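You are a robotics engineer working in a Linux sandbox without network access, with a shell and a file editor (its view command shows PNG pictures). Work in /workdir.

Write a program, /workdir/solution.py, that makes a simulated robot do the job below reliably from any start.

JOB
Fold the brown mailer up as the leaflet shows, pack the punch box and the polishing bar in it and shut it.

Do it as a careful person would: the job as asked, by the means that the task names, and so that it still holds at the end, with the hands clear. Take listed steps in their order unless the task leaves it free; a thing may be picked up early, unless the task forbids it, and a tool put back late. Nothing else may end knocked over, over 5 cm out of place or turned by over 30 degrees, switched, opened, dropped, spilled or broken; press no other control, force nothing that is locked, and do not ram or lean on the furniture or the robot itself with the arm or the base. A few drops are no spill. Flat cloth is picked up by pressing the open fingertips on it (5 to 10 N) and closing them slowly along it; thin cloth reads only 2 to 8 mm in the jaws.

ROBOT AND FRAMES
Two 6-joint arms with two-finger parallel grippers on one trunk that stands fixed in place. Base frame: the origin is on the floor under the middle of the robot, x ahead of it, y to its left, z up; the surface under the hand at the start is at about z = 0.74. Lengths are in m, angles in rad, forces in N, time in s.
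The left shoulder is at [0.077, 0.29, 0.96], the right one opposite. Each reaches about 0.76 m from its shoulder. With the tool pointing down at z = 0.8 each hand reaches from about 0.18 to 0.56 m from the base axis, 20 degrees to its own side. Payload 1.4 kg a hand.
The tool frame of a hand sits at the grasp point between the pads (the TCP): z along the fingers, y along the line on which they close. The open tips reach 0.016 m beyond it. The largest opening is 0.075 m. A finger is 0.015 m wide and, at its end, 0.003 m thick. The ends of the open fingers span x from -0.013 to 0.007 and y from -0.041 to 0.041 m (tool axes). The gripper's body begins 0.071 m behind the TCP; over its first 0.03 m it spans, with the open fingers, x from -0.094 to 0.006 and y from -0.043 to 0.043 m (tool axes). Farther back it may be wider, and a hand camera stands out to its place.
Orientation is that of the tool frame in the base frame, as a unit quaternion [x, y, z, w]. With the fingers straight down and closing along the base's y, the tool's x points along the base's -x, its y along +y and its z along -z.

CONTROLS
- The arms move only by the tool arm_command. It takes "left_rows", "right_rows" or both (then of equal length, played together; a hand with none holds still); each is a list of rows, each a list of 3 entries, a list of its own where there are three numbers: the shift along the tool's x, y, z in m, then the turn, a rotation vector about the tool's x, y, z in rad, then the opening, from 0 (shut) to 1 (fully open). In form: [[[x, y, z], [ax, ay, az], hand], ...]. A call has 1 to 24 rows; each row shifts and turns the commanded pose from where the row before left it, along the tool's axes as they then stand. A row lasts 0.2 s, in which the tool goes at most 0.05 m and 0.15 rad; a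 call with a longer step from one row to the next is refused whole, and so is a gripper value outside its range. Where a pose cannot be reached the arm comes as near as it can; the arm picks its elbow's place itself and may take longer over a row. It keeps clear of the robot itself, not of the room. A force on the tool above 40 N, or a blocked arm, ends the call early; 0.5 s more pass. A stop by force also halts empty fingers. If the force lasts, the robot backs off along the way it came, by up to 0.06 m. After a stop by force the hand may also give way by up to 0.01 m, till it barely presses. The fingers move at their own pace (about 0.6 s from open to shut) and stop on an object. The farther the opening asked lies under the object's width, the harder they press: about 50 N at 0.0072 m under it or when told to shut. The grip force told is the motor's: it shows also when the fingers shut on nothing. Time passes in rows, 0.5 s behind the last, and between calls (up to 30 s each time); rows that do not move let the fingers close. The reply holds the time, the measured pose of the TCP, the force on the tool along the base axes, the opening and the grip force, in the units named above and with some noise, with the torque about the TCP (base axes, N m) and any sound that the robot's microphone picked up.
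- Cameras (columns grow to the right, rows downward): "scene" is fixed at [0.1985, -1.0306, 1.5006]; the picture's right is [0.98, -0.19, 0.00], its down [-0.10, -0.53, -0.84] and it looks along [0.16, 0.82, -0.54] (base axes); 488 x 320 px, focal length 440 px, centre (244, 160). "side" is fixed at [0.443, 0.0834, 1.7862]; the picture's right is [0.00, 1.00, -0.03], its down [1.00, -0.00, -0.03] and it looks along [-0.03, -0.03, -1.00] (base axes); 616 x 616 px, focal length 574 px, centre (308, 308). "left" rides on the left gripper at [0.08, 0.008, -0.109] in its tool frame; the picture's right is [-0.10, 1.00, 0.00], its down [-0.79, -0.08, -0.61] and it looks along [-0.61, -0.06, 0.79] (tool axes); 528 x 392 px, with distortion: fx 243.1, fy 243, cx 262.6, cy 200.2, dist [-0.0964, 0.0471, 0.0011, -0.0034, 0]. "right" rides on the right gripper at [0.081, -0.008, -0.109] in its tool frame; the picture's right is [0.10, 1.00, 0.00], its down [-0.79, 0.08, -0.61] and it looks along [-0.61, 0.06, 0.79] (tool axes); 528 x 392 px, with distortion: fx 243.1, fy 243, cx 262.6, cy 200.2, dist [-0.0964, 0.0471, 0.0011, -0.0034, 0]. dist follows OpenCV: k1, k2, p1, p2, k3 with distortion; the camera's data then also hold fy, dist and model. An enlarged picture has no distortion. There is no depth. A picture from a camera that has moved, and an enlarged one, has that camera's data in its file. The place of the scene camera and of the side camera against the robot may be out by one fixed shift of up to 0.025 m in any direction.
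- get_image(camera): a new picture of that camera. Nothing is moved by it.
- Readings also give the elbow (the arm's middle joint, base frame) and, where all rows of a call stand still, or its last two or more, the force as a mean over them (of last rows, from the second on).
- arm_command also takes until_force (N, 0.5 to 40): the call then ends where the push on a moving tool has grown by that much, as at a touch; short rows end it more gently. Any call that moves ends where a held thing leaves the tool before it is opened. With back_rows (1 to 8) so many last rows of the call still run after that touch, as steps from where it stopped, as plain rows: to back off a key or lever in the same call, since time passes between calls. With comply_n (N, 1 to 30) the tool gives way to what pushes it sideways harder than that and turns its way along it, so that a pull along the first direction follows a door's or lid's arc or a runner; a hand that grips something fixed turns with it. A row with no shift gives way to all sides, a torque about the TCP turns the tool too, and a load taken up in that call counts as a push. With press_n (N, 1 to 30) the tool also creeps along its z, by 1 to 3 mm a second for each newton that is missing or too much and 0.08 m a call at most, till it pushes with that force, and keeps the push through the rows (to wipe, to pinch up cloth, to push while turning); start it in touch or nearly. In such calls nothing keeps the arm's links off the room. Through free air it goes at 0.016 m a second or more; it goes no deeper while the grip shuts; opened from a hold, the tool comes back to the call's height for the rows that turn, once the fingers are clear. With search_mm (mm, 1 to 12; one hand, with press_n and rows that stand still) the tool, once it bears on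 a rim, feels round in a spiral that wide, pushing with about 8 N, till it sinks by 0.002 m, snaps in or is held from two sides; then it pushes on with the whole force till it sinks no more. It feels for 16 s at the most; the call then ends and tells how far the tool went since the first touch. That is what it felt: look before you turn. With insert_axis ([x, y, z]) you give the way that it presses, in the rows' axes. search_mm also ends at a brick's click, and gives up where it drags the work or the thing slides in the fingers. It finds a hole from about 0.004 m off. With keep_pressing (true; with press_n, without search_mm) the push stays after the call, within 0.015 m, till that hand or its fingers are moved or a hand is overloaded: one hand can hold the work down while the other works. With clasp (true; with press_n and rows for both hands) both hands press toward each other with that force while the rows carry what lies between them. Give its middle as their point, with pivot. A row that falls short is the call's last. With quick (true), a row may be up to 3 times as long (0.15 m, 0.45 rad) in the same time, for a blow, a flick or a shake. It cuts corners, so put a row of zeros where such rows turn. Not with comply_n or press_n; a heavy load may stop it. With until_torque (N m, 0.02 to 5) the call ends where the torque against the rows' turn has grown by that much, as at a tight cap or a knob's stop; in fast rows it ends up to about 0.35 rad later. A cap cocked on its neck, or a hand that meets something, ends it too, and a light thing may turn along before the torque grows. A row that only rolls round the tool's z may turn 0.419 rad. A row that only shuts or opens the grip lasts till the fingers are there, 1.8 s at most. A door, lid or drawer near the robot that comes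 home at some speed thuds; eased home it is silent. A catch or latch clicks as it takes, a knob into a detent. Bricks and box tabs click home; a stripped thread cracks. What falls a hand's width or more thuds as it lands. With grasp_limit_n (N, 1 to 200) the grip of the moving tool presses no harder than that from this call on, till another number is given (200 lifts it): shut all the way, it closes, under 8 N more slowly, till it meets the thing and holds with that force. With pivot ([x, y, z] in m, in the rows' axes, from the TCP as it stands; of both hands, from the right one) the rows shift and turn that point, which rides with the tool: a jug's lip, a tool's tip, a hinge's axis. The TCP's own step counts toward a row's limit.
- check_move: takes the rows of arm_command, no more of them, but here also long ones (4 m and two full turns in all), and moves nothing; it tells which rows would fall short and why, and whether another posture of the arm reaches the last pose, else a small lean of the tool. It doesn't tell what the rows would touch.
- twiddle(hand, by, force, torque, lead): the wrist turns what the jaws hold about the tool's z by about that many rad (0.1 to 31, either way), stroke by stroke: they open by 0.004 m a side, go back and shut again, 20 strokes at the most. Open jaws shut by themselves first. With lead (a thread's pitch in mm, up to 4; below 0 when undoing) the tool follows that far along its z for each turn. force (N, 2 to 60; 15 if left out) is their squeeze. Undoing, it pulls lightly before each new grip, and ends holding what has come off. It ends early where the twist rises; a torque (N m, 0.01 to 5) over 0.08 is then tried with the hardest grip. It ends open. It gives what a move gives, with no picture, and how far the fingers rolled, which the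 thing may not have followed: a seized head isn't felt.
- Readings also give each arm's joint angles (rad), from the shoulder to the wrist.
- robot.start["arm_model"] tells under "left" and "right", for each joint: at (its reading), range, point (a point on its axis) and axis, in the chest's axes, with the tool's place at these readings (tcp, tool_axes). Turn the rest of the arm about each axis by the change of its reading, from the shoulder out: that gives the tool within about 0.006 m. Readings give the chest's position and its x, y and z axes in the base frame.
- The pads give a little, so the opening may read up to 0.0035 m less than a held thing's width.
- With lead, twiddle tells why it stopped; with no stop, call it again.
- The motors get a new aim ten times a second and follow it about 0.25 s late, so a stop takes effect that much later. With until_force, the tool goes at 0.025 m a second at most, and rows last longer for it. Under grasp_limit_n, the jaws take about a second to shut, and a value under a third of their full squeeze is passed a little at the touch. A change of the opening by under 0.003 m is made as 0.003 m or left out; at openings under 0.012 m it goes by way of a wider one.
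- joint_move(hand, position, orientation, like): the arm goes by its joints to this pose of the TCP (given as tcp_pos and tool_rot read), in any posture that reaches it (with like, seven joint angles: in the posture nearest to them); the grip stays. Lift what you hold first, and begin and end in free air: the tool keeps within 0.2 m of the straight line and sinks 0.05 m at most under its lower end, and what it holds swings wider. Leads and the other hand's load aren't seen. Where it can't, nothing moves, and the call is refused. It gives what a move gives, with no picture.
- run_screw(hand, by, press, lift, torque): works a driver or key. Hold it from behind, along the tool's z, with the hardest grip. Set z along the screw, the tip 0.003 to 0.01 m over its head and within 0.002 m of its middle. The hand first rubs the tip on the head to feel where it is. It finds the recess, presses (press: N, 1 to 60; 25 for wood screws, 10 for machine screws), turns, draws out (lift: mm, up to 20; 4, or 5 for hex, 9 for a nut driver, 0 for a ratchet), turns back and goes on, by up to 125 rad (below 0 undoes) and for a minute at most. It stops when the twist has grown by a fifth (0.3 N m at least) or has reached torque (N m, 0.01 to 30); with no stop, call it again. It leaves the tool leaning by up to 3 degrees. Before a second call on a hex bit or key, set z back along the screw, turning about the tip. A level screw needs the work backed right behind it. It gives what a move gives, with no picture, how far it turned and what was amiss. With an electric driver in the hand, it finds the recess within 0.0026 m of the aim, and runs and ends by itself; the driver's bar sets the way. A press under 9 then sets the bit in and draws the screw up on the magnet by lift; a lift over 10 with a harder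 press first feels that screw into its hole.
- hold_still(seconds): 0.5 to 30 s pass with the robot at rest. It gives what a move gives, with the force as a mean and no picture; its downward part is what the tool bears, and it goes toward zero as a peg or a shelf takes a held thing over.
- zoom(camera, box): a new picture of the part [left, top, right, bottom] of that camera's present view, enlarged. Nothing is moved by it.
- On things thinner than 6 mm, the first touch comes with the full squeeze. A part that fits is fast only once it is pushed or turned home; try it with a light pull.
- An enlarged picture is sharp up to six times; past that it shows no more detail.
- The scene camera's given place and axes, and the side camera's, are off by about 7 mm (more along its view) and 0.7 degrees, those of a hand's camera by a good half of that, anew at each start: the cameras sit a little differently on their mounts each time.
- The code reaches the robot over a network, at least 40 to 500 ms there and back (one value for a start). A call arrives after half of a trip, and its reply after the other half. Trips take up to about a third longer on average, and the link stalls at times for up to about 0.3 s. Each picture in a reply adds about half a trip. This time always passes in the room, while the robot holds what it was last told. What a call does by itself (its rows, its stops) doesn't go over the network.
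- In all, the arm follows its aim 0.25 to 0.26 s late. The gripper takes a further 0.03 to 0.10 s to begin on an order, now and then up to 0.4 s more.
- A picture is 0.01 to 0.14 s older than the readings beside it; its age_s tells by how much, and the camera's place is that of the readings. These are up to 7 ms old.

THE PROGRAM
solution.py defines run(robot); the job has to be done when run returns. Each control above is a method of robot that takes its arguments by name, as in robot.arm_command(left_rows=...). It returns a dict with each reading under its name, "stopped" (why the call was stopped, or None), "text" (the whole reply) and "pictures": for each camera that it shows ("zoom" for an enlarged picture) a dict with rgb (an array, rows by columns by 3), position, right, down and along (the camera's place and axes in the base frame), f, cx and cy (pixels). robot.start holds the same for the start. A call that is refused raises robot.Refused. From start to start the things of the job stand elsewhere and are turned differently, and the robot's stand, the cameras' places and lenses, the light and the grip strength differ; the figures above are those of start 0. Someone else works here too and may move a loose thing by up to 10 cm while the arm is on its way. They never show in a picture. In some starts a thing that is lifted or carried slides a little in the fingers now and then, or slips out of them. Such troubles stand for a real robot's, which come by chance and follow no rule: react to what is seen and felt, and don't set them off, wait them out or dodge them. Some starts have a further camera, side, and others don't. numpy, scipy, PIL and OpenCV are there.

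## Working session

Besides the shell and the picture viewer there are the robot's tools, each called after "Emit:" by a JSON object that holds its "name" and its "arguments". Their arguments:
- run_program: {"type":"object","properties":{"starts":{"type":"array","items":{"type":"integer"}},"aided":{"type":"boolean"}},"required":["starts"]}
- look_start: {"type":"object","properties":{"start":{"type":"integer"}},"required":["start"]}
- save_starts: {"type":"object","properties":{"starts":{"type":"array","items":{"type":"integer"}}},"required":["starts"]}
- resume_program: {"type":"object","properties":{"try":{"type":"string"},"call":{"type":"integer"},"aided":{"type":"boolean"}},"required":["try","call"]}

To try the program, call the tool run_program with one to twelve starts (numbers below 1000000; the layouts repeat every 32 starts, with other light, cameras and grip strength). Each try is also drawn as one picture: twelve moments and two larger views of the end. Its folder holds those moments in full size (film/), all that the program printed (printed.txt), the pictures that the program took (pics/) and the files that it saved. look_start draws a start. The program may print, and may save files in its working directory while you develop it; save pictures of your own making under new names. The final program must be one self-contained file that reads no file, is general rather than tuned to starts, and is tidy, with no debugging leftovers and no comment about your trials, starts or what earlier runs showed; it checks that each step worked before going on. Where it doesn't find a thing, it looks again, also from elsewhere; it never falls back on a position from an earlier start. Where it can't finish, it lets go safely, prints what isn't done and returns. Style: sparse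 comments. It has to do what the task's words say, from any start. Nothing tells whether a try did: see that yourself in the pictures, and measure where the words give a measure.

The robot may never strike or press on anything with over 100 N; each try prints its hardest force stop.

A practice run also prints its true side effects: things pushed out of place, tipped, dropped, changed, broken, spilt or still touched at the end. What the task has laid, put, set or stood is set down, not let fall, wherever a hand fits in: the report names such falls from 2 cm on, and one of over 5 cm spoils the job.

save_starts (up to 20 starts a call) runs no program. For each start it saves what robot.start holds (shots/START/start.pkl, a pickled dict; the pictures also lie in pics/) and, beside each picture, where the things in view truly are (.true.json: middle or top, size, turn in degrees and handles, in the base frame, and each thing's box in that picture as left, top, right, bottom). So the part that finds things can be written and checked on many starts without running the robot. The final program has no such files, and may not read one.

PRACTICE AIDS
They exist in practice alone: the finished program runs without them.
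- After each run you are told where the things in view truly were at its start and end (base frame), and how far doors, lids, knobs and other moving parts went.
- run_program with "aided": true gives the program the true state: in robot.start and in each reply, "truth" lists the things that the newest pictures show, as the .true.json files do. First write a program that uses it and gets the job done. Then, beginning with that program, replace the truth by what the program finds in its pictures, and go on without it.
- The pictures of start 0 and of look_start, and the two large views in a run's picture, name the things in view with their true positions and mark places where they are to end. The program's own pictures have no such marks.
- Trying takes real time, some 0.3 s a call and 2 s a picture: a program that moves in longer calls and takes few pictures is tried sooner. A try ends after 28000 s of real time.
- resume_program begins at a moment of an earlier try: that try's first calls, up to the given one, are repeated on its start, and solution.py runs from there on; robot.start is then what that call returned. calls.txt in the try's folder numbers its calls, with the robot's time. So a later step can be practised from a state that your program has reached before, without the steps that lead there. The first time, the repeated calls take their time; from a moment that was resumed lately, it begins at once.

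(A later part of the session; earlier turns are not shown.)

```bash
cd /workdir && ls && wc -l src/*.py && cat src/c_*.py
```

```text
a.txt
b.txt
bak
cal.pkl
clr.py
col.pkl
col2.pkl
dev
dr2.py
dry.py
ed.py
edges.pkl
geo.py
last.sh
lay.py
lk.py
mk.py
mont.py
off.py
old
ortho.py
pics
resume.pkl
runs
shots
solution.py
src
start0
summ.py
sv.py
t.py
t2.py
t3.py
t5.py
tr.py
tt.py
   103 src/a_geom.py
   161 src/b_mailer.py
   218 src/c_arm.py
   382 src/d_vision.py
   184 src/e_rig.py
   191 src/f_scout.py
   852 src/g_job.py
  2091 total
# ---------------------------------------------------------------- the arms

Q_LOW = vec(-2.583, -1.536, .39, -1.536, .035, -2.059)
Q_HIGH = vec(3.019, 2.059, 3.054, 1.536, 3.107, 2.059)
UPPER_ARM, FOREARM, ELBOW_BEND, WRIST = .264, .2522, .2402, .074
WRIST_TO_TCP, TCP_TO_TIP = vec(.0438, 0, .1665), vec(0, 0, .016)
STIFFNESS, FRICTION = vec(80, 80, 80, 10, 10, 10), vec(.3, .55, .55, .06, .05, .05)
GIVE = vec(0, .018, .013, .084, .105, 0)
CAMERA_MOUNT = {1: (vec(.080, .008, -.1093), rot(np.radians([-28.45, -31.38, 91.8]))),
                -1: (vec(.080, -.008, -.1086), rot(np.radians([-30.58, -27.72, 81.1])))}
OPEN = 75
FINGER_BALLS = vec((1.5, 1.5, 11, 5), (0, 2, 2, 7), (-10, 2, 1, 6), (-1, 3, -11, 8), (-19, 3, -11, 8), (-2, 6, -27, 10),
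                   (-19, 5, -27, 10), (-34, 4, -28, 8), (-4, 9, -45, 12), (-28, 8, -45, 12), (-54, 6, -45, 10),
                   (-78, 6, -54, 10)) / 1e3
BODY_BALLS = vec(*[(x, y, -80, 24) for x in (-74, -44, -14) for y in (-23, 0, 23)],
                 *[(-43, 0, z, 33) for z in (-115, -150, -185)],
                 (15, 0, -122, 13), (42, 0, -122, 13), (86, -10, -122, 24), (86, 10, -122, 24)) / 1e3


def mount_point(side):
    return vec(.06, .3 * side, .96)


def forward(side, q):
    """TCP, tool axes and the arm's joint places; q may be a stack of postures."""
    q = np.asarray(q)[..., None]
    yaw = -side * q[..., 0, :]
    out, across = AHEAD * np.cos(yaw) + LEFT * np.sin(yaw), LEFT * np.cos(yaw) - AHEAD * np.sin(yaw)

    def link(pitch):
        return out * np.sin(pitch) + UP * np.cos(pitch)

    pitch = q[..., 1:4, :].sum(-2)
    shoulder = mount_point(side) + .02 * out
    elbow = shoulder + UPPER_ARM * link(q[..., 1, :])
    cuff = elbow + FOREARM * link(q[..., 1, :] + q[..., 2, :] - ELBOW_BEND)
    wrist = cuff + WRIST * link(pitch)
    axes = (np.stack([link(pitch + np.pi / 2), across, link(pitch)], -1)
            @ rot(-side * (q[..., 4, :] - np.pi / 2) * AHEAD) @ rot(-side * q[..., 5, :] * UP))
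    return wrist + axes @ WRIST_TO_TCP, axes, (shoulder, elbow, cuff, wrist, across)


def inverse(side, tcp, axes):
    """The posture for a TCP pose, or None beyond the arm's length."""
    wrist = tcp - axes @ WRIST_TO_TCP - mount_point(side)
    yaw = np.arctan2(wrist[1], wrist[0])
    out, across, z = vec(np.cos(yaw), np.sin(yaw), 0), vec(-np.sin(yaw), np.cos(yaw), 0), axes[:, 2]
    pitch = np.arctan2(z @ out, z[2]) % (2 * np.pi)
    reach, height = wrist @ out - .02 - WRIST * np.sin(pitch), wrist[2] - WRIST * np.cos(pitch)
    fold = (reach ** 2 + height ** 2 - UPPER_ARM ** 2 - FOREARM ** 2) / (2 * UPPER_ARM * FOREARM)
    if abs(fold) > 1:
        return None
    elbow = np.arccos(fold)
    lift = np.arctan2(reach, height) - np.arctan2(FOREARM * np.sin(elbow), UPPER_ARM + FOREARM * fold)
    x = out * np.cos(pitch) - UP * np.sin(pitch)
    return vec(-side * yaw, lift, elbow + ELBOW_BEND, pitch - lift - elbow - ELBOW_BEND,
               np.pi / 2 + side * np.arcsin(np.clip(z @ across, -1, 1)),
               -side * np.arctan2(axes[:, 0] @ np.cross(z, x), axes[:, 0] @ x))


def sag(q):
    """How far the joints give under the arm's weight, beyond their readings."""
    lift, elbow, cuff, wrist = (q[..., k] for k in (1, 2, 3, 4))
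    pitch = lift + elbow + cuff
    hand = (WRIST + .05 * np.sin(wrist)) * np.sin(pitch)
    forearm = hand + FOREARM * np.sin(lift + elbow - ELBOW_BEND)
    levers = [0 * lift, forearm + UPPER_ARM * np.sin(lift), forearm, hand, -.05 * np.cos(wrist) * np.cos(pitch), 0 * lift]
    return np.stack(levers, -1) * GIVE


def joint_room(q):
    return -1 if q is None else min((q - Q_LOW).min(), (Q_HIGH - q).min())


def tip_corner(axes, normal, gap=0):
    """From the middle of the fingertips to their corner that first meets a face with this normal."""
    x, y, _ = np.clip(normal @ axes / .08, -1, 1)
    return axes @ vec(1.5 - 5.5 * x, -(gap / 2 + 3) * y, 0) / 1e3


@dataclass
class Way:
    """A waypoint: fingertips, tool axes, finger gap and the force to exert. None keeps what was."""
    tip: np.ndarray = None
    axes: np.ndarray = None
    gap: float = None
    force: np.ndarray = None

    def shifted(self, by):
        return replace(self, tip=self.tip + by)


class Hand:
    """One arm: its calibration, the waypoint it is sent to and the rows that wait to be played."""

    def __init__(self, name, side, reading):
        self.name, self.side = name, side
        self.errors = np.zeros(18)
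        self.load = np.zeros((0, 4))
        self.read(reading)
        self.restart(min(OPEN, self.opening))
        self.adrift = False

    def read(self, reading):
        self.tcp = vec(*reading[self.name + '_tcp_pos']), Rotation.from_quat(reading[self.name + '_tool_rot']).as_matrix()
        self.measured = inverse(self.side, *self.tcp)
        self.opening, self.angles = reading[self.name + '_opening'] * 1e3, list(reading[self.name + '_joint angles'])

    def restart(self, gap):
        self.command, self.sent = self.tcp, (Way(*self.tool(self.measured), gap, ZERO), self.measured, np.zeros(6))
        self.adrift = True
        self.cancel()

    def calibrate(self, errors):
        self.errors = errors
        self.sent = replace(self.way, **dict(zip(('tip', 'axes'), self.tool(self.q)))), self.q, self.slack
        self.cancel()

    def cancel(self):
        self.way, self.q, self.slack, self.rows = *self.sent, []

    def tool(self, q, errors=None):
        """True fingertips and tool axes. The errors: joint zeros, shift and turn of the arm and of its camera."""
        errors = self.errors if errors is None else errors
        tcp, axes, _ = forward(self.side, q + errors[:6] + sag(q))
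        tilt, base = rot(errors[9:12]), mount_point(self.side)
        return base + errors[6:9] + (tcp + axes @ TCP_TO_TIP - base) @ tilt.T, tilt @ axes

    def posture(self, tip, axes):
        tilt, base = rot(self.errors[9:12]), mount_point(self.side)
        q = inverse(self.side, base + (tip - axes @ TCP_TO_TIP - base - self.errors[6:9]) @ tilt, tilt.T @ axes)
        return None if q is None else q - self.errors[:6] - sag(q - self.errors[:6])

    def reach(self, way):
        """The posture for a waypoint. At the arm's limits the tool leans a little, while its tips keep their place."""
        def misfit(q):
            tip, axes = self.tool(q)
            return np.r_[(tip - way.tip) * 60, rotvec(axes @ way.axes.T)]

        q, limits = self.posture(way.tip, way.axes), (Q_LOW + .02, Q_HIGH - .02)
        if joint_room(q) > .02:
            return q
        fit = least_squares(misfit, np.clip(self.q if q is None else q, *limits), bounds=limits, xtol=1e-5)
        if norm(fit.fun) > np.radians(15):
            raise Trouble(f'the {self.name} arm cannot reach')
        return fit.x

    def camera(self, q, errors=None):
        errors = self.errors if errors is None else errors
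        tip, axes = self.tool(q, errors)
        place, turn = CAMERA_MOUNT[self.side]
        return tip + axes @ (place + errors[12:15] - TCP_TO_TIP), axes @ rot(errors[15:]) @ turn

    def aim(self, azimuth, lean, roll=0):
        """Tool axes: the fingers lean by so much toward an azimuth, counted from ahead toward the other side."""
        return about(UP, -self.side * azimuth) @ about(LEFT, -lean) @ DOWN @ about(UP, -self.side * roll)

    def balls(self, q, gap=None):
        """Balls (x, y, z, radius) that fill the hand, its load and the arm; q may be a stack."""
        finger = FINGER_BALLS + vec(0, (self.way.gap if gap is None else gap) / 2e3, 0, 0)
        local = np.vstack([finger, finger * vec(1, -1, 1, 1), self.load, BODY_BALLS])
        tip, axes = self.tool(q)
        places = tip[..., None, :] + (local[:, :3] - TCP_TO_TIP) @ np.swapaxes(axes, -1, -2)
        shoulder, elbow, cuff, wrist, across = forward(self.side, q + self.errors[:6])[2]
        motor = np.cross(unit(wrist - cuff), across)
        knee = elbow + .057 * np.cross(unit(cuff - elbow), across)
        arm = [(wrist + k * motor, .038) for k in (.04, .065, .088)] + [((wrist + cuff) / 2, .034)]
        arm += [(cuff + (knee - cuff) * k, .046) for k in np.linspace(0, 1, 7)]
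        arm += [(elbow + (shoulder - elbow) * k, .05) for k in np.linspace(0, 1, 5)]
        places = np.concatenate([places, np.stack([place for place, _ in arm], -2)], -2)
        radii = np.broadcast_to(np.r_[local[:, 3], [radius for _, radius in arm]], places.shape[:-1])
        return np.concatenate([places, radii[..., None]], -1)

    def jacobian(self, q):
        tips = self.tool(q + np.vstack([np.zeros(6), np.eye(6) * 1e-5]))[0]
        return (tips[1:] - tips[0]).T / 1e-5

    def lag(self):
        """How far the fingertips are from their waypoint."""
        return self.tool(self.measured)[0] - self.way.tip

    def add(self, way):
        """Queues one row. The joints are springs, so the command leads by the force and by their friction."""
        q = self.reach(way)
        self.slack = np.clip(self.slack + (q - self.q) / .004, -1, 1)
        lead = (way.force @ self.jacobian(q) + .8 * FRICTION * self.slack) / STIFFNESS
        self.rows.append((*forward(self.side, np.clip(q + lead, Q_LOW, Q_HIGH))[:2], way))
        self.q, self.way = q, way

    def line(self, *ways, step=.03):
        for way in ways:
            a = self.way
            b = replace(a, **{key: value for key, value in vars(way).items() if value is not None})
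            turn = rotvec(a.axes.T @ b.axes)
            count = int(np.ceil(max(1, norm(b.tip - a.tip) / step, norm(turn) / .09, norm(b.force - a.force) / 3.5) - 1e-6))
            for k in np.arange(1, count + 1) / count:
                self.add(Way(a.tip + (b.tip - a.tip) * k, a.axes @ rot(turn * k), b.gap, a.force + (b.force - a.force) * k))

    def pause(self, rows, **change):
        self.line(*[Way(**change)] * rows)

    def shift(self, by, step=.03):
        self.line(Way(force=ZERO), Way(self.way.tip + by), step=step)

    def withdraw(self, distance, gap=None):
        self.line(Way(gap=gap, force=ZERO))
        self.pause(2)
        self.shift(-distance * self.way.axes[:, 2])

    def swing(self, q, gap):
        """Goes to a posture in a straight line of the joints."""
        start = self.q
        tips, axes = self.tool(np.linspace(start, q, 21))
        turns = norm(rotvec(np.swapaxes(axes[:-1], 1, 2) @ axes[1:]))
        count = int(20 * max(norm(np.diff(tips, axis=0)).max() / .04, turns.max() / .125, np.abs(q - start).max() / 2.6)) + 1
        for tip, axes in zip(*self.tool(np.linspace(start, q, count + 1)[1:])):
            self.add(Way(tip, axes, gap, ZERO))
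```

```bash
cd /workdir && sed -n 1,420p src/g_*.py
```

```text
# ---------------------------------------------------------------- the job

def ends(hand, *panels):
    return [panel + hand.name[0].upper() for panel in panels]


def lid_grip(m, force=ZERO):
    return m.grip('lid', 56, 150, 212, -1, force)


def across_wall(m, lean, tilt):
    """Tool axes with the jaws across a side wall; the tool leans in from the side and away from the robot."""
    down, back = m.dir(-sin(lean), 0, -cos(lean)), m.dir(0, 1, 0)
    return axes_of(down * sin(tilt) - back * cos(tilt), down * cos(tilt) + back * sin(tilt))


def jaw_on(point, normal, axes, opening, gap, push):
    """The finger that lies toward +opening touches a face at this point and pushes against its normal."""
    corner = axes[:, 0] * (1.5 - 5.5 * np.clip(axes[:, 0] @ normal / .08, -1, 1)) + opening * (gap / 2 + 3 * (opening @ normal < 0))
    return Way(point - corner / 1e3, axes, gap, -push * normal)


def vee(m, lid, tuck, tilt, force, reach=32, clear=0):
    """The jaws astride the corner of lid and tuck flap: one fingertip on the flap, the other on the lid or clear of it."""
    bent = m.to(lid=lid, tuck=tuck)
    across, down, aside = m.dir(0, cos(tilt), sin(tilt)), m.dir(0, sin(tilt), -cos(tilt)), m.dir(1, 0, 0)
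    axes = axes_of(down * sin(50) + aside * cos(50), down * cos(50) - aside * sin(50))
    point, normal = bent.at(25, 198 + reach, -1.5, 'tuck'), bent.dir(0, 0, -1, 'lid')
    gap = (bent.at(0, 198, -1.5, 'lid') - point) @ normal / (across @ normal) * 1e3 + clear
    return Way(point + across * gap / 2e3 - axes[:, 0] * .007, axes, gap, m.dir(0, -force[1], -force[0]))


def item_grip(pose, flip, lean, tilt):
    axes = about(UP, pose[2] + flip) @ about(AHEAD, tilt) @ about(LEFT, -lean) @ DOWN
    return Way(vec(*pose[:2], TABLE + .007 + .009 * abs(sin(tilt))) + axes[:, 2] * (.006, .006, 0), axes)


class Job(Scout):
    def __init__(self, robot):
        super().__init__(robot)
        self.held = self.lid_hand = None
        self.rounds = 0

    def middle(self):
        """y of the work: off the robot's middle where the table leaves little room for an item on one side."""
        return sum(hand.side * np.clip(self.widths[hand] - .38, -.05, 0) for hand in self.hands)

    def home(self, x=.44, y=None, turn=0):
        """A pose with the front wall toward the robot."""
        return vec(x + max(0, self.edge - .38), self.middle() if y is None else y, turn - 90)

    def stations(self):
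        """Poses with the lid toward the lid hand: to begin, to fold the front wall and to fold the back wall."""
        x, side = np.clip(self.edge + .13, .405, .455), self.lid_hand.side
        return [vec(x, self.middle() + y * side, 90 + turn * side)
                for x, y, turn in ((x, -.02, -90), (x, -.1, -70), (min(x, .435), .04, -117))]

    # Small moves

    def press(self, hand, point, axes, force):
        tip = point + UP * HALF_CARD - tip_corner(axes, UP)
        self.travel(hand, Way(tip + UP * .035, axes, 0))
        hand.line(Way(tip + UP * .012))
        hand.line(Way(tip), Way(force=force), step=.006)
        self.go()

    def enter(self, hand, way, gap, offset):
        self.travel(hand, Way(way.tip + offset, way.axes, gap))
        hand.line(Way(way.tip), step=.015)

    def pinch(self, hand, way, gap, offset):
        self.enter(hand, way, gap, offset)
        hand.pause(5, gap=0)
        self.go()
        if not 1.2 < hand.opening < 7:
            raise Trouble(f'the {hand.name} hand missed the card')

    def sweep(self, hand, m, flap, contact, angle, end, radius, push, most):
        """Pushes a flap round its crease; the push follows what the flap turns out to need."""
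        aside, last = 0, angle
        for _ in range(16):
            goal = min(end, max(angle + 17, 28))
            for step in np.linspace(last, goal, 2 + int(abs(goal - last) / 9))[1:]:
                bent = m.to(**{flap: step})
                ahead, out = bent.dir(0, 0, 1, flap), bent.dir(flap != 'tuck', flap == 'tuck', 0, flap)
                force = ahead * push * np.interp(step, (0, 17, 32, 60), (0, 1, 1, .68)) + out * aside
                hand.line(replace(contact(step), force=force), step=.01)
            self.braced(hand)
            lag, slope = hand.lag(), hand.jacobian(hand.measured)
            angle, last = goal + np.degrees(np.arctan2(lag @ ahead, radius + lag @ out)), goal
            if angle > end - 5:
                return push * .68
            give = slope / STIFFNESS @ slope.T
            push = np.clip(push - np.clip(.7 * (lag @ ahead) / (ahead @ give @ ahead), -1.2, 1.5), .5, most)
            aside = np.clip(.7 * aside - .35 * (lag @ out) / (out @ give @ out), -1, 1)
        raise Trouble(f'the {flap} does not give')

    # Holding the mailer by its lid

    def hold_lid(self, hand, pose):
        """The hand takes the lid, unless it has it, and carries the mailer to the pose."""
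        if self.holder is not hand:
            if self.holder:
                self.carry(self.home())
                self.let_go()
                self.look()
            self.fetch(self.home())
            self.held = self.mailer.of(hand)
            way = lid_grip(self.held)
            self.pinch(hand, way, 34, -.07 * way.axes[:, 2])
            self.holder = hand
        self.carry(pose)

    def carry(self, pose):
        self.retire(self.other(self.holder))
        if self.holder.way.force.any():
            self.holder.line(lid_grip(self.held, -UP))
        self.holder.line(*[lid_grip(self.held.to(self.held.toward(pose, part))) for part in np.arange(1, 7) / 6], step=.015)
        self.go()
        self.held, self.mailer = self.held.to(pose), self.mailer.to(pose)

    def upright(self):
        """Raises back wall and lid into one upright plane and presses the mailer on the table.

        The hand also pushes forward, or the lid's spring would tip the box back.
        """
        hand, m, lid, back = self.holder, self.held, self.held['lid'], self.held.dir(0, 1, 0)
        if not self.firm:
            hand.line(lid_grip(m.to(back=88, lid=lid + 7), -UP), lid_grip(m.to(back=92, lid=lid + 5), -4 * UP), step=.008)
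        hand.line(Way(force=-14 * UP - 2 * back), lid_grip(m.to(back=92, lid=6), -14 * UP - 3 * back),
                  lid_grip(m.to(back=92, lid=-3), -14 * UP - 3.4 * back), step=.008)
        self.go()
        for _ in range(4):
            behind = hand.lag() @ back
            if self.firm and behind < .001:
                shift = back * max(behind - .003, -.008)
                m, self.mailer = (each.to(each.pose + shift) for each in (m, self.mailer))
                hand.line(hand.way.shifted(shift), Way())
            elif not self.firm and abs(behind) > .0025:
                hand.pause(3, force=hand.way.force - np.clip(behind * 120, -.6, 1) * back)
            self.go()
        self.held, self.mailer = m.to(back=89, lid=11), self.mailer.to(back=89, lid=0)

    def square_back(self):
        """Sets the back wall upright by sight; aslant, it would hold its ear in the way of the side wall."""
        hand, back = self.holder, self.held.dir(0, 1, 0)
        for _ in range(5):
            if self.glance() <= SEEN or 87 < self.mailer['back'] < 92:
                break
            short = np.clip(89.5 - self.mailer['back'], -4, 6)
            hand.line(Way(hand.way.tip - back * short / 1e3, force=hand.way.force - back * short * .12), Way(), Way(), Way())
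            self.go()
        self.held = self.held.to(self.mailer.pose)

    def let_go(self):
        if self.holder:
            self.holder.withdraw(.08, 34)
            self.go()
            self.holder, self.mailer = None, self.mailer.to(lid=9)

    # Laying the blank out

    def lay_out(self):
        """Turns the blank's lid to the nearer side, with the items out of the way."""
        self.lid_hand = self.left if abs(wrap(self.mailer.pose[2])) < 90 else self.right
        self.clear_table()
        self.look()
        for _ in range(14):
            goal = self.stations()[0]
            if abs(wrap(goal[2] - self.mailer.pose[2])) < 7 and norm(self.mailer.to(goal).at(0, 20, 0) - self.mailer.at(0, 20, 0)) < .015:
                self.clear_table()
                return self.look()
            self.drag()
            self.look(moving=False)
        raise Trouble('the blank does not follow the fingers')

    def drag(self):
        """One stroke of two fingertips on the blank. It slips under them, so they go farther than it has to."""
        m, goal = self.mailer, self.stations()[0]
        middle, turn = m.at(0, 20, 0), wrap(goal[2] - m.pose[2])
        off = m.to(goal).at(0, 20, 0) - middle
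        turn, off = np.clip(turn * 1.7 + np.clip(turn * 2, -12, 12), -80, 80), off * min(1.5, .1 / norm(off))

        def stroke(hand, part, span):
            points = [middle + off * k + about(UP, turn * part * (k - .5)) @ LEFT * span * hand.side for k in np.linspace(0, 1, 16)]
            options = [[Way(point, hand.aim(*aim)) for point in points] for aim in ((45, 25), (30, 40), (75, 25), (80, 40))]
            return next((ways for ways in options if self.ease(hand, *ways[::5]) > .05), None)

        plans = ([stroke(hand, part, span) for hand in self.hands] for span in (.085, .07) for part in (1, .6, .2))
        strokes = next((plan for plan in plans if all(plan)), None)
        if strokes is None:
            raise Trouble('the blank is out of reach')
        for hand, ways in zip(self.hands, strokes):
            self.press(hand, ways[0].tip, ways[0].axes, -5 * UP)
        for hand, ways in zip(self.hands, strokes):
            offset = hand.way.tip - ways[0].tip
            hand.line(*[Way(b.tip + offset, force=2.2 * unit(b.tip - a.tip) - 5 * UP) for a, b in zip(ways, ways[1:])])
        self.go()
        for hand in self.hands:
            hand.shift(UP * .04)
            hand.pause(3, gap=OPEN)
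        self.go()
        self.mailer = m.to(m.pose + (*off[:2] * .65, turn * .5))

    def fetch(self, pose):
        """Brings a mailer that has strayed back to the pose: by its front wall, once that stands."""
        def path(part, hand, w, heading, camera):
            m = self.mailer.of(hand)
            return [m.to(m.toward(pose, part * k)).grip('front', w, -80, heading, camera, -UP) for k in np.linspace(0, 1, 9)]

        def worth(option):
            hand, ways = option[1], path(*option)
            approach = [ways[0].shifted(-back * ways[0].axes[:, 2]) for back in (0, .03, .06)]
            ease = self.ease(hand, *ways[::2], *approach, ways[-1].shifted(-.06 * ways[-1].axes[:, 2]))
            if ease < .02:
                return -1
            room = self.clearance(hand, hand.balls(np.array([hand.reach(way) for way in approach]), 30)).min()
            return option[0] + min(ease, .2) + 200 * min(room - .004, 0) - abs(option[2]) * .001

        for _ in range(4):
            if self.holder or self.mailer.near(pose, .035, 12) or self.mailer['lid'] > 45:
                return
            if self.mailer['front'] < 30:
                return self.lay_out()
            self.retire(*self.hands)
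            option = max(itertools.product((1, .6, .3), self.hands, (25, 40, -25), (122, 105, 90, 70), (1, -1)), key=worth)
            if worth(option) < 0:
                return
            (part, hand), ways = option[:2], path(*option)
            self.pinch(hand, ways[0], 30, -.05 * ways[0].axes[:, 2])
            hand.line(*ways, step=.015)
            self.settle(hand)
            self.mailer = self.mailer.to(self.mailer.toward(pose, part))
            hand.withdraw(.06, 22)
            self.go()
            self.look()

    # Front and back wall

    def crease_lid(self):
        """Bends the lid up a little, by pushing on the tuck flap's cut edge, so that fingers fit under it."""
        self.lay_out()
        hand, other = self.lid_hand, self.other(self.lid_hand)
        m = self.mailer.of(hand)
        self.press(other, m.at(0, 85, 0), other.aim(90, 30, 90), m.dir(0, 4, -17))

        def edge(lid, beyond=0, force=None):
            return Way(m.to(lid=lid).at(0, 249.5 + beyond, -1, 'tuck') + m.dir(0, .003, 0), force=force)

        start = max(0, m['lid'] - 1)
        self.travel(hand, Way(edge(start, 7).tip + UP * .035, hand.aim(90, 4, 90), 0))
        hand.line(edge(start, 7).shifted(UP * .012))
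        hand.line(edge(start, 7).shifted(-.002 * UP), edge(start, -8).shifted(-.001 * UP), edge(start, 0, m.dir(0, -9, -2.5)), step=.004)
        self.go()
        for angles in ((2, 5, 8, 12), (16, 20, 25), (30, 36), (42, 48)):
            hand.line(*[edge(lid, 0, m.to(lid=lid).dir(0, -9, min(1.6, lid * .08), 'lid')) for lid in angles if lid > start], step=.008)
            self.go()
        hand.line(edge(35, 0, m.dir(0, -3, 0)), edge(25, 10, ZERO), edge(25, 30))
        self.go()
        other.shift(UP * .06)
        self.go()
        self.mailer = m.to(lid=15)

    def fold_front(self):
        """One hand rocks the blank by its raised lid; the other takes the front wall and bends it well over."""
        hand, other = self.lid_hand, self.other(self.lid_hand)
        start, bend, leave = self.stations()
        self.fetch(start if self.mailer['front'] < 30 else bend)
        m = self.mailer.of(hand)

        def grip(front, pose=None, lift=0, push=0, heading=100):
            return m.to(pose, lift=lift, front=front).grip('front', 30, -72, heading, 1, -push * UP)

        if m['front'] < 30:
            self.travel(hand, Way(m.at(0, 150, 25, 'lid'), hand.aim(70, 30), 0))
            hand.line(Way(m.at(0, 150, 4)), Way(force=-6 * UP), step=.006)
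            self.go()
            self.mailer = m.to(rock=-m['lid'], lift=m['lid'])
            self.pinch(other, grip(30, lift=20.5, heading=110), 57, m.dir(0, -.06, 0))
            self.mailer = m
            hand.shift(UP * .07)
            self.retire(hand)
            other.line(grip(40, lift=8, heading=110), grip(50, push=5, heading=108), grip(60, push=5, heading=105), step=.01)
        else:
            way = grip(m['front'])
            self.retire(hand)
            self.pinch(other, way, 30, -.05 * way.axes[:, 2])
        first = max(60, m['front'])
        other.line(*[grip(first + (90 - first) * k, m.toward(bend, k), push=3) for k in np.linspace(0, 1, 8)], step=.02)
        other.line(*[grip(front, bend, push=6) for front in (100, 110, 120, 128, 134, 138)], step=.01)
        self.wait(7)
        other.line(*[grip(front, bend, push=2) for front in (125, 110, 95, 80)])
        other.line(*[grip(80, m.to(bend).toward(leave, k), push=1) for k in np.arange(1, 10) / 9], step=.02)
        self.settle(other)
        other.withdraw(.06, 22)
        self.go()
        self.mailer = m.to(leave, front=80)

    def fold_back(self):
        """One hand takes the tuck flap and swings the back wall over, then turns the front toward the robot."""
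        hand, other = self.lid_hand, self.other(self.lid_hand)
        self.fetch(self.stations()[2])
        m = self.mailer.of(hand)
        self.press(other, m.of(other).at(130, 0, 0), other.aim(80, 55, 60), -11 * UP)

        def grip(back, lid, force=ZERO, pose=None):
            return m.to(pose, back=back, lid=lid, tuck=0).grip('tuck', -10, 215, -140, -1, force)

        way = Way(m.at(-10, 215, 0, 'tuck'), grip(max(30, m['back'] + m['lid']), 0).axes)
        self.pinch(hand, way, 45, m.dir(.03, .052, 0, 'tuck'))
        steps = zip((18, 25, 35, 45, 55, 65, 75, 85, 95, 105, 115, 122), (14, 16, 18, 18, 18, 18, 16, 16, 14, 14, 12, 12))
        hand.line(*[grip(back, lid, m.to(back=back).dir(0, 0, 1.8, 'back')) for back, lid in steps if back > m['back']])
        hand.line(Way(force=m.dir(0, -1, -3.5)))
        self.go()
        self.mailer = m.to(back=115, lid=12)
        other.withdraw(.05)
        self.retire(other)
        hand.line(*[grip(back, lid, m.dir(0, -.5, -4.5)) for back, lid in ((128, 10), (134, 8), (140, 6), (144, 4))])
        self.wait(7)
        hand.line(*[grip(back, 12, UP * (82 - back) / 16) for back in (130, 115, 100, 90, 84)])
        self.go()
        hand.line(*[grip(84, 12, pose=m.toward(self.home(), k)) for k in np.arange(1, 10) / 9], step=.015)
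        self.settle(hand)
        hand.withdraw(.06, 30)
        self.go()
        self.mailer = m.to(self.home(), back=77, lid=17)

    # Ears and side walls

    def open_ears(self, hand):
        return [ear for ear in ('front_ear', 'back_ear') if self.angle(hand, ear) < 78]

    def fold_ears(self, hand):
        """The other hand steadies the front wall while this one pushes the ears on its side well over."""
        other = self.other(hand)
        self.fetch(self.home())
        steady = self.mailer.of(other)

        def grip(front, push, pose=None):
            return steady.to(pose, front=front).grip('front', 38, -80, 122, 1, -push * UP)

        way = grip(steady['front'], 0)
        self.pinch(other, way, 30, -.05 * way.axes[:, 2])
        pose = steady.pose if steady.near(self.home(), .015, 6) else self.home()
        other.line(*[grip(85, 1, steady.toward(pose, k)) for k in np.linspace(0, 1, 5)], grip(85, 7, pose), step=.015)
        self.go()
        self.mailer = steady.to(pose, front=85)
        if pose is not steady.pose:
            self.holder = other
            self.look()
            self.holder = None
        for ear in self.open_ears(hand):
            self.fold_ear(hand, ear)
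        other.line(grip(steady['front'], 1, pose))
        other.withdraw(.07, 22)
        hand.shift(UP * .05)
        self.go()

    def fold_ear(self, hand, ear):
        m, front = self.mailer.of(hand), ear == 'front_ear'

        def contact(angle, push=0):
            bent = m.to(**{ear: angle})
            normal = bent.dir(0, 0, -1, ear)
            axes = hand.aim(np.interp(angle, (0, 90, 150), (65, 60, 72) if front else (80, 60, 58)), 52,
                            np.interp(angle, (90, 140), (90, 102)))
            height = -66 if front else np.interp(angle, (90, 146), (63, 56))
            point = bent.at(np.interp(angle, (60, 140), (109, 105)), height, -1.5, ear)
            return Way(point - tip_corner(axes, normal), axes, 0, -push * normal)

        start = m[ear] - 22
        self.enter(hand, contact(start), 0, m.dir(.04, 0, .012))
        for angles in ((-5, 8, 20, 35), (50, 65, 80, 95), (110, 125, 137, 146)):
            hand.line(*[contact(angle, np.interp(angle - m[ear], (0, 17), (0, 2.7))) for angle in angles if angle > start], step=.008)
            self.go()
        self.wait(4)
        hand.line(*[contact(angle, np.interp(angle, (85, 150), (0, 2.7))) for angle in (135, 120, 105, 90, 75)], step=.015)
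        hand.shift(m.dir(.045, 0, .03))
        self.go()
        self.mailer = m.to(**{ear: 90})

    def fold_side(self, hand):
        other, panels = self.other(hand), ends(hand, 'outer', 'top', 'inner')
        curled = self.angle(hand, 'top') + self.angle(hand, 'inner') > 50
        self.clicked = False
        if self.holder is not other or not curled:
            self.hold_lid(other, self.home(turn=4 * other.side))
            self.look()
        if not curled:
            self.roll(hand, self.mailer.of(hand))
        else:
            if not other.way.force.any():
                self.upright()
            self.square_back()
            self.roll_again(hand, self.mailer.of(hand))
        self.mailer = self.mailer.of(hand).to(outer=90, top=90, inner=90, front_ear=90, back_ear=90)
        self.seat(hand, self.mailer)
        if not self.clicked:
            self.look(panels, moving=False)
        if self.angle(hand, 'outer') > 83:
            self.lock(hand, self.mailer.of(hand))
            self.mailer, self.rounds = self.mailer.to(front=88), self.rounds + 1

    def locked(self, hand):
        """A side wall is fast if it stands by itself and its tab has clicked, or if it has stood through three rounds."""
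        standing = self.angle(hand, 'outer') > 83
        fast = standing and (self.clicked or self.rounds > 2)
        self.rounds = self.rounds if standing and not fast else 0
        if fast:
            self.firm += ends(hand, 'outer', 'top', 'inner', 'front_ear', 'back_ear')
            self.mailer = self.mailer.to(**dict.fromkeys(self.firm, 90))
        return fast

    def roll(self, hand, m):
        """Gets a finger under the side's three panels, raises them and rolls them over the ears."""
        def contact(angles, v, lean, tilt, gap, push, reach=38):
            bent = m.to(**dict(zip(('outer', 'top', 'inner'), angles)))
            return jaw_on(bent.at(144.2 + reach, v, -1.5, 'inner'), bent.dir(0, 0, -1, 'inner'), across_wall(m, lean, tilt),
                          m.dir(-cos(lean), 0, sin(lean)), gap, push)
```

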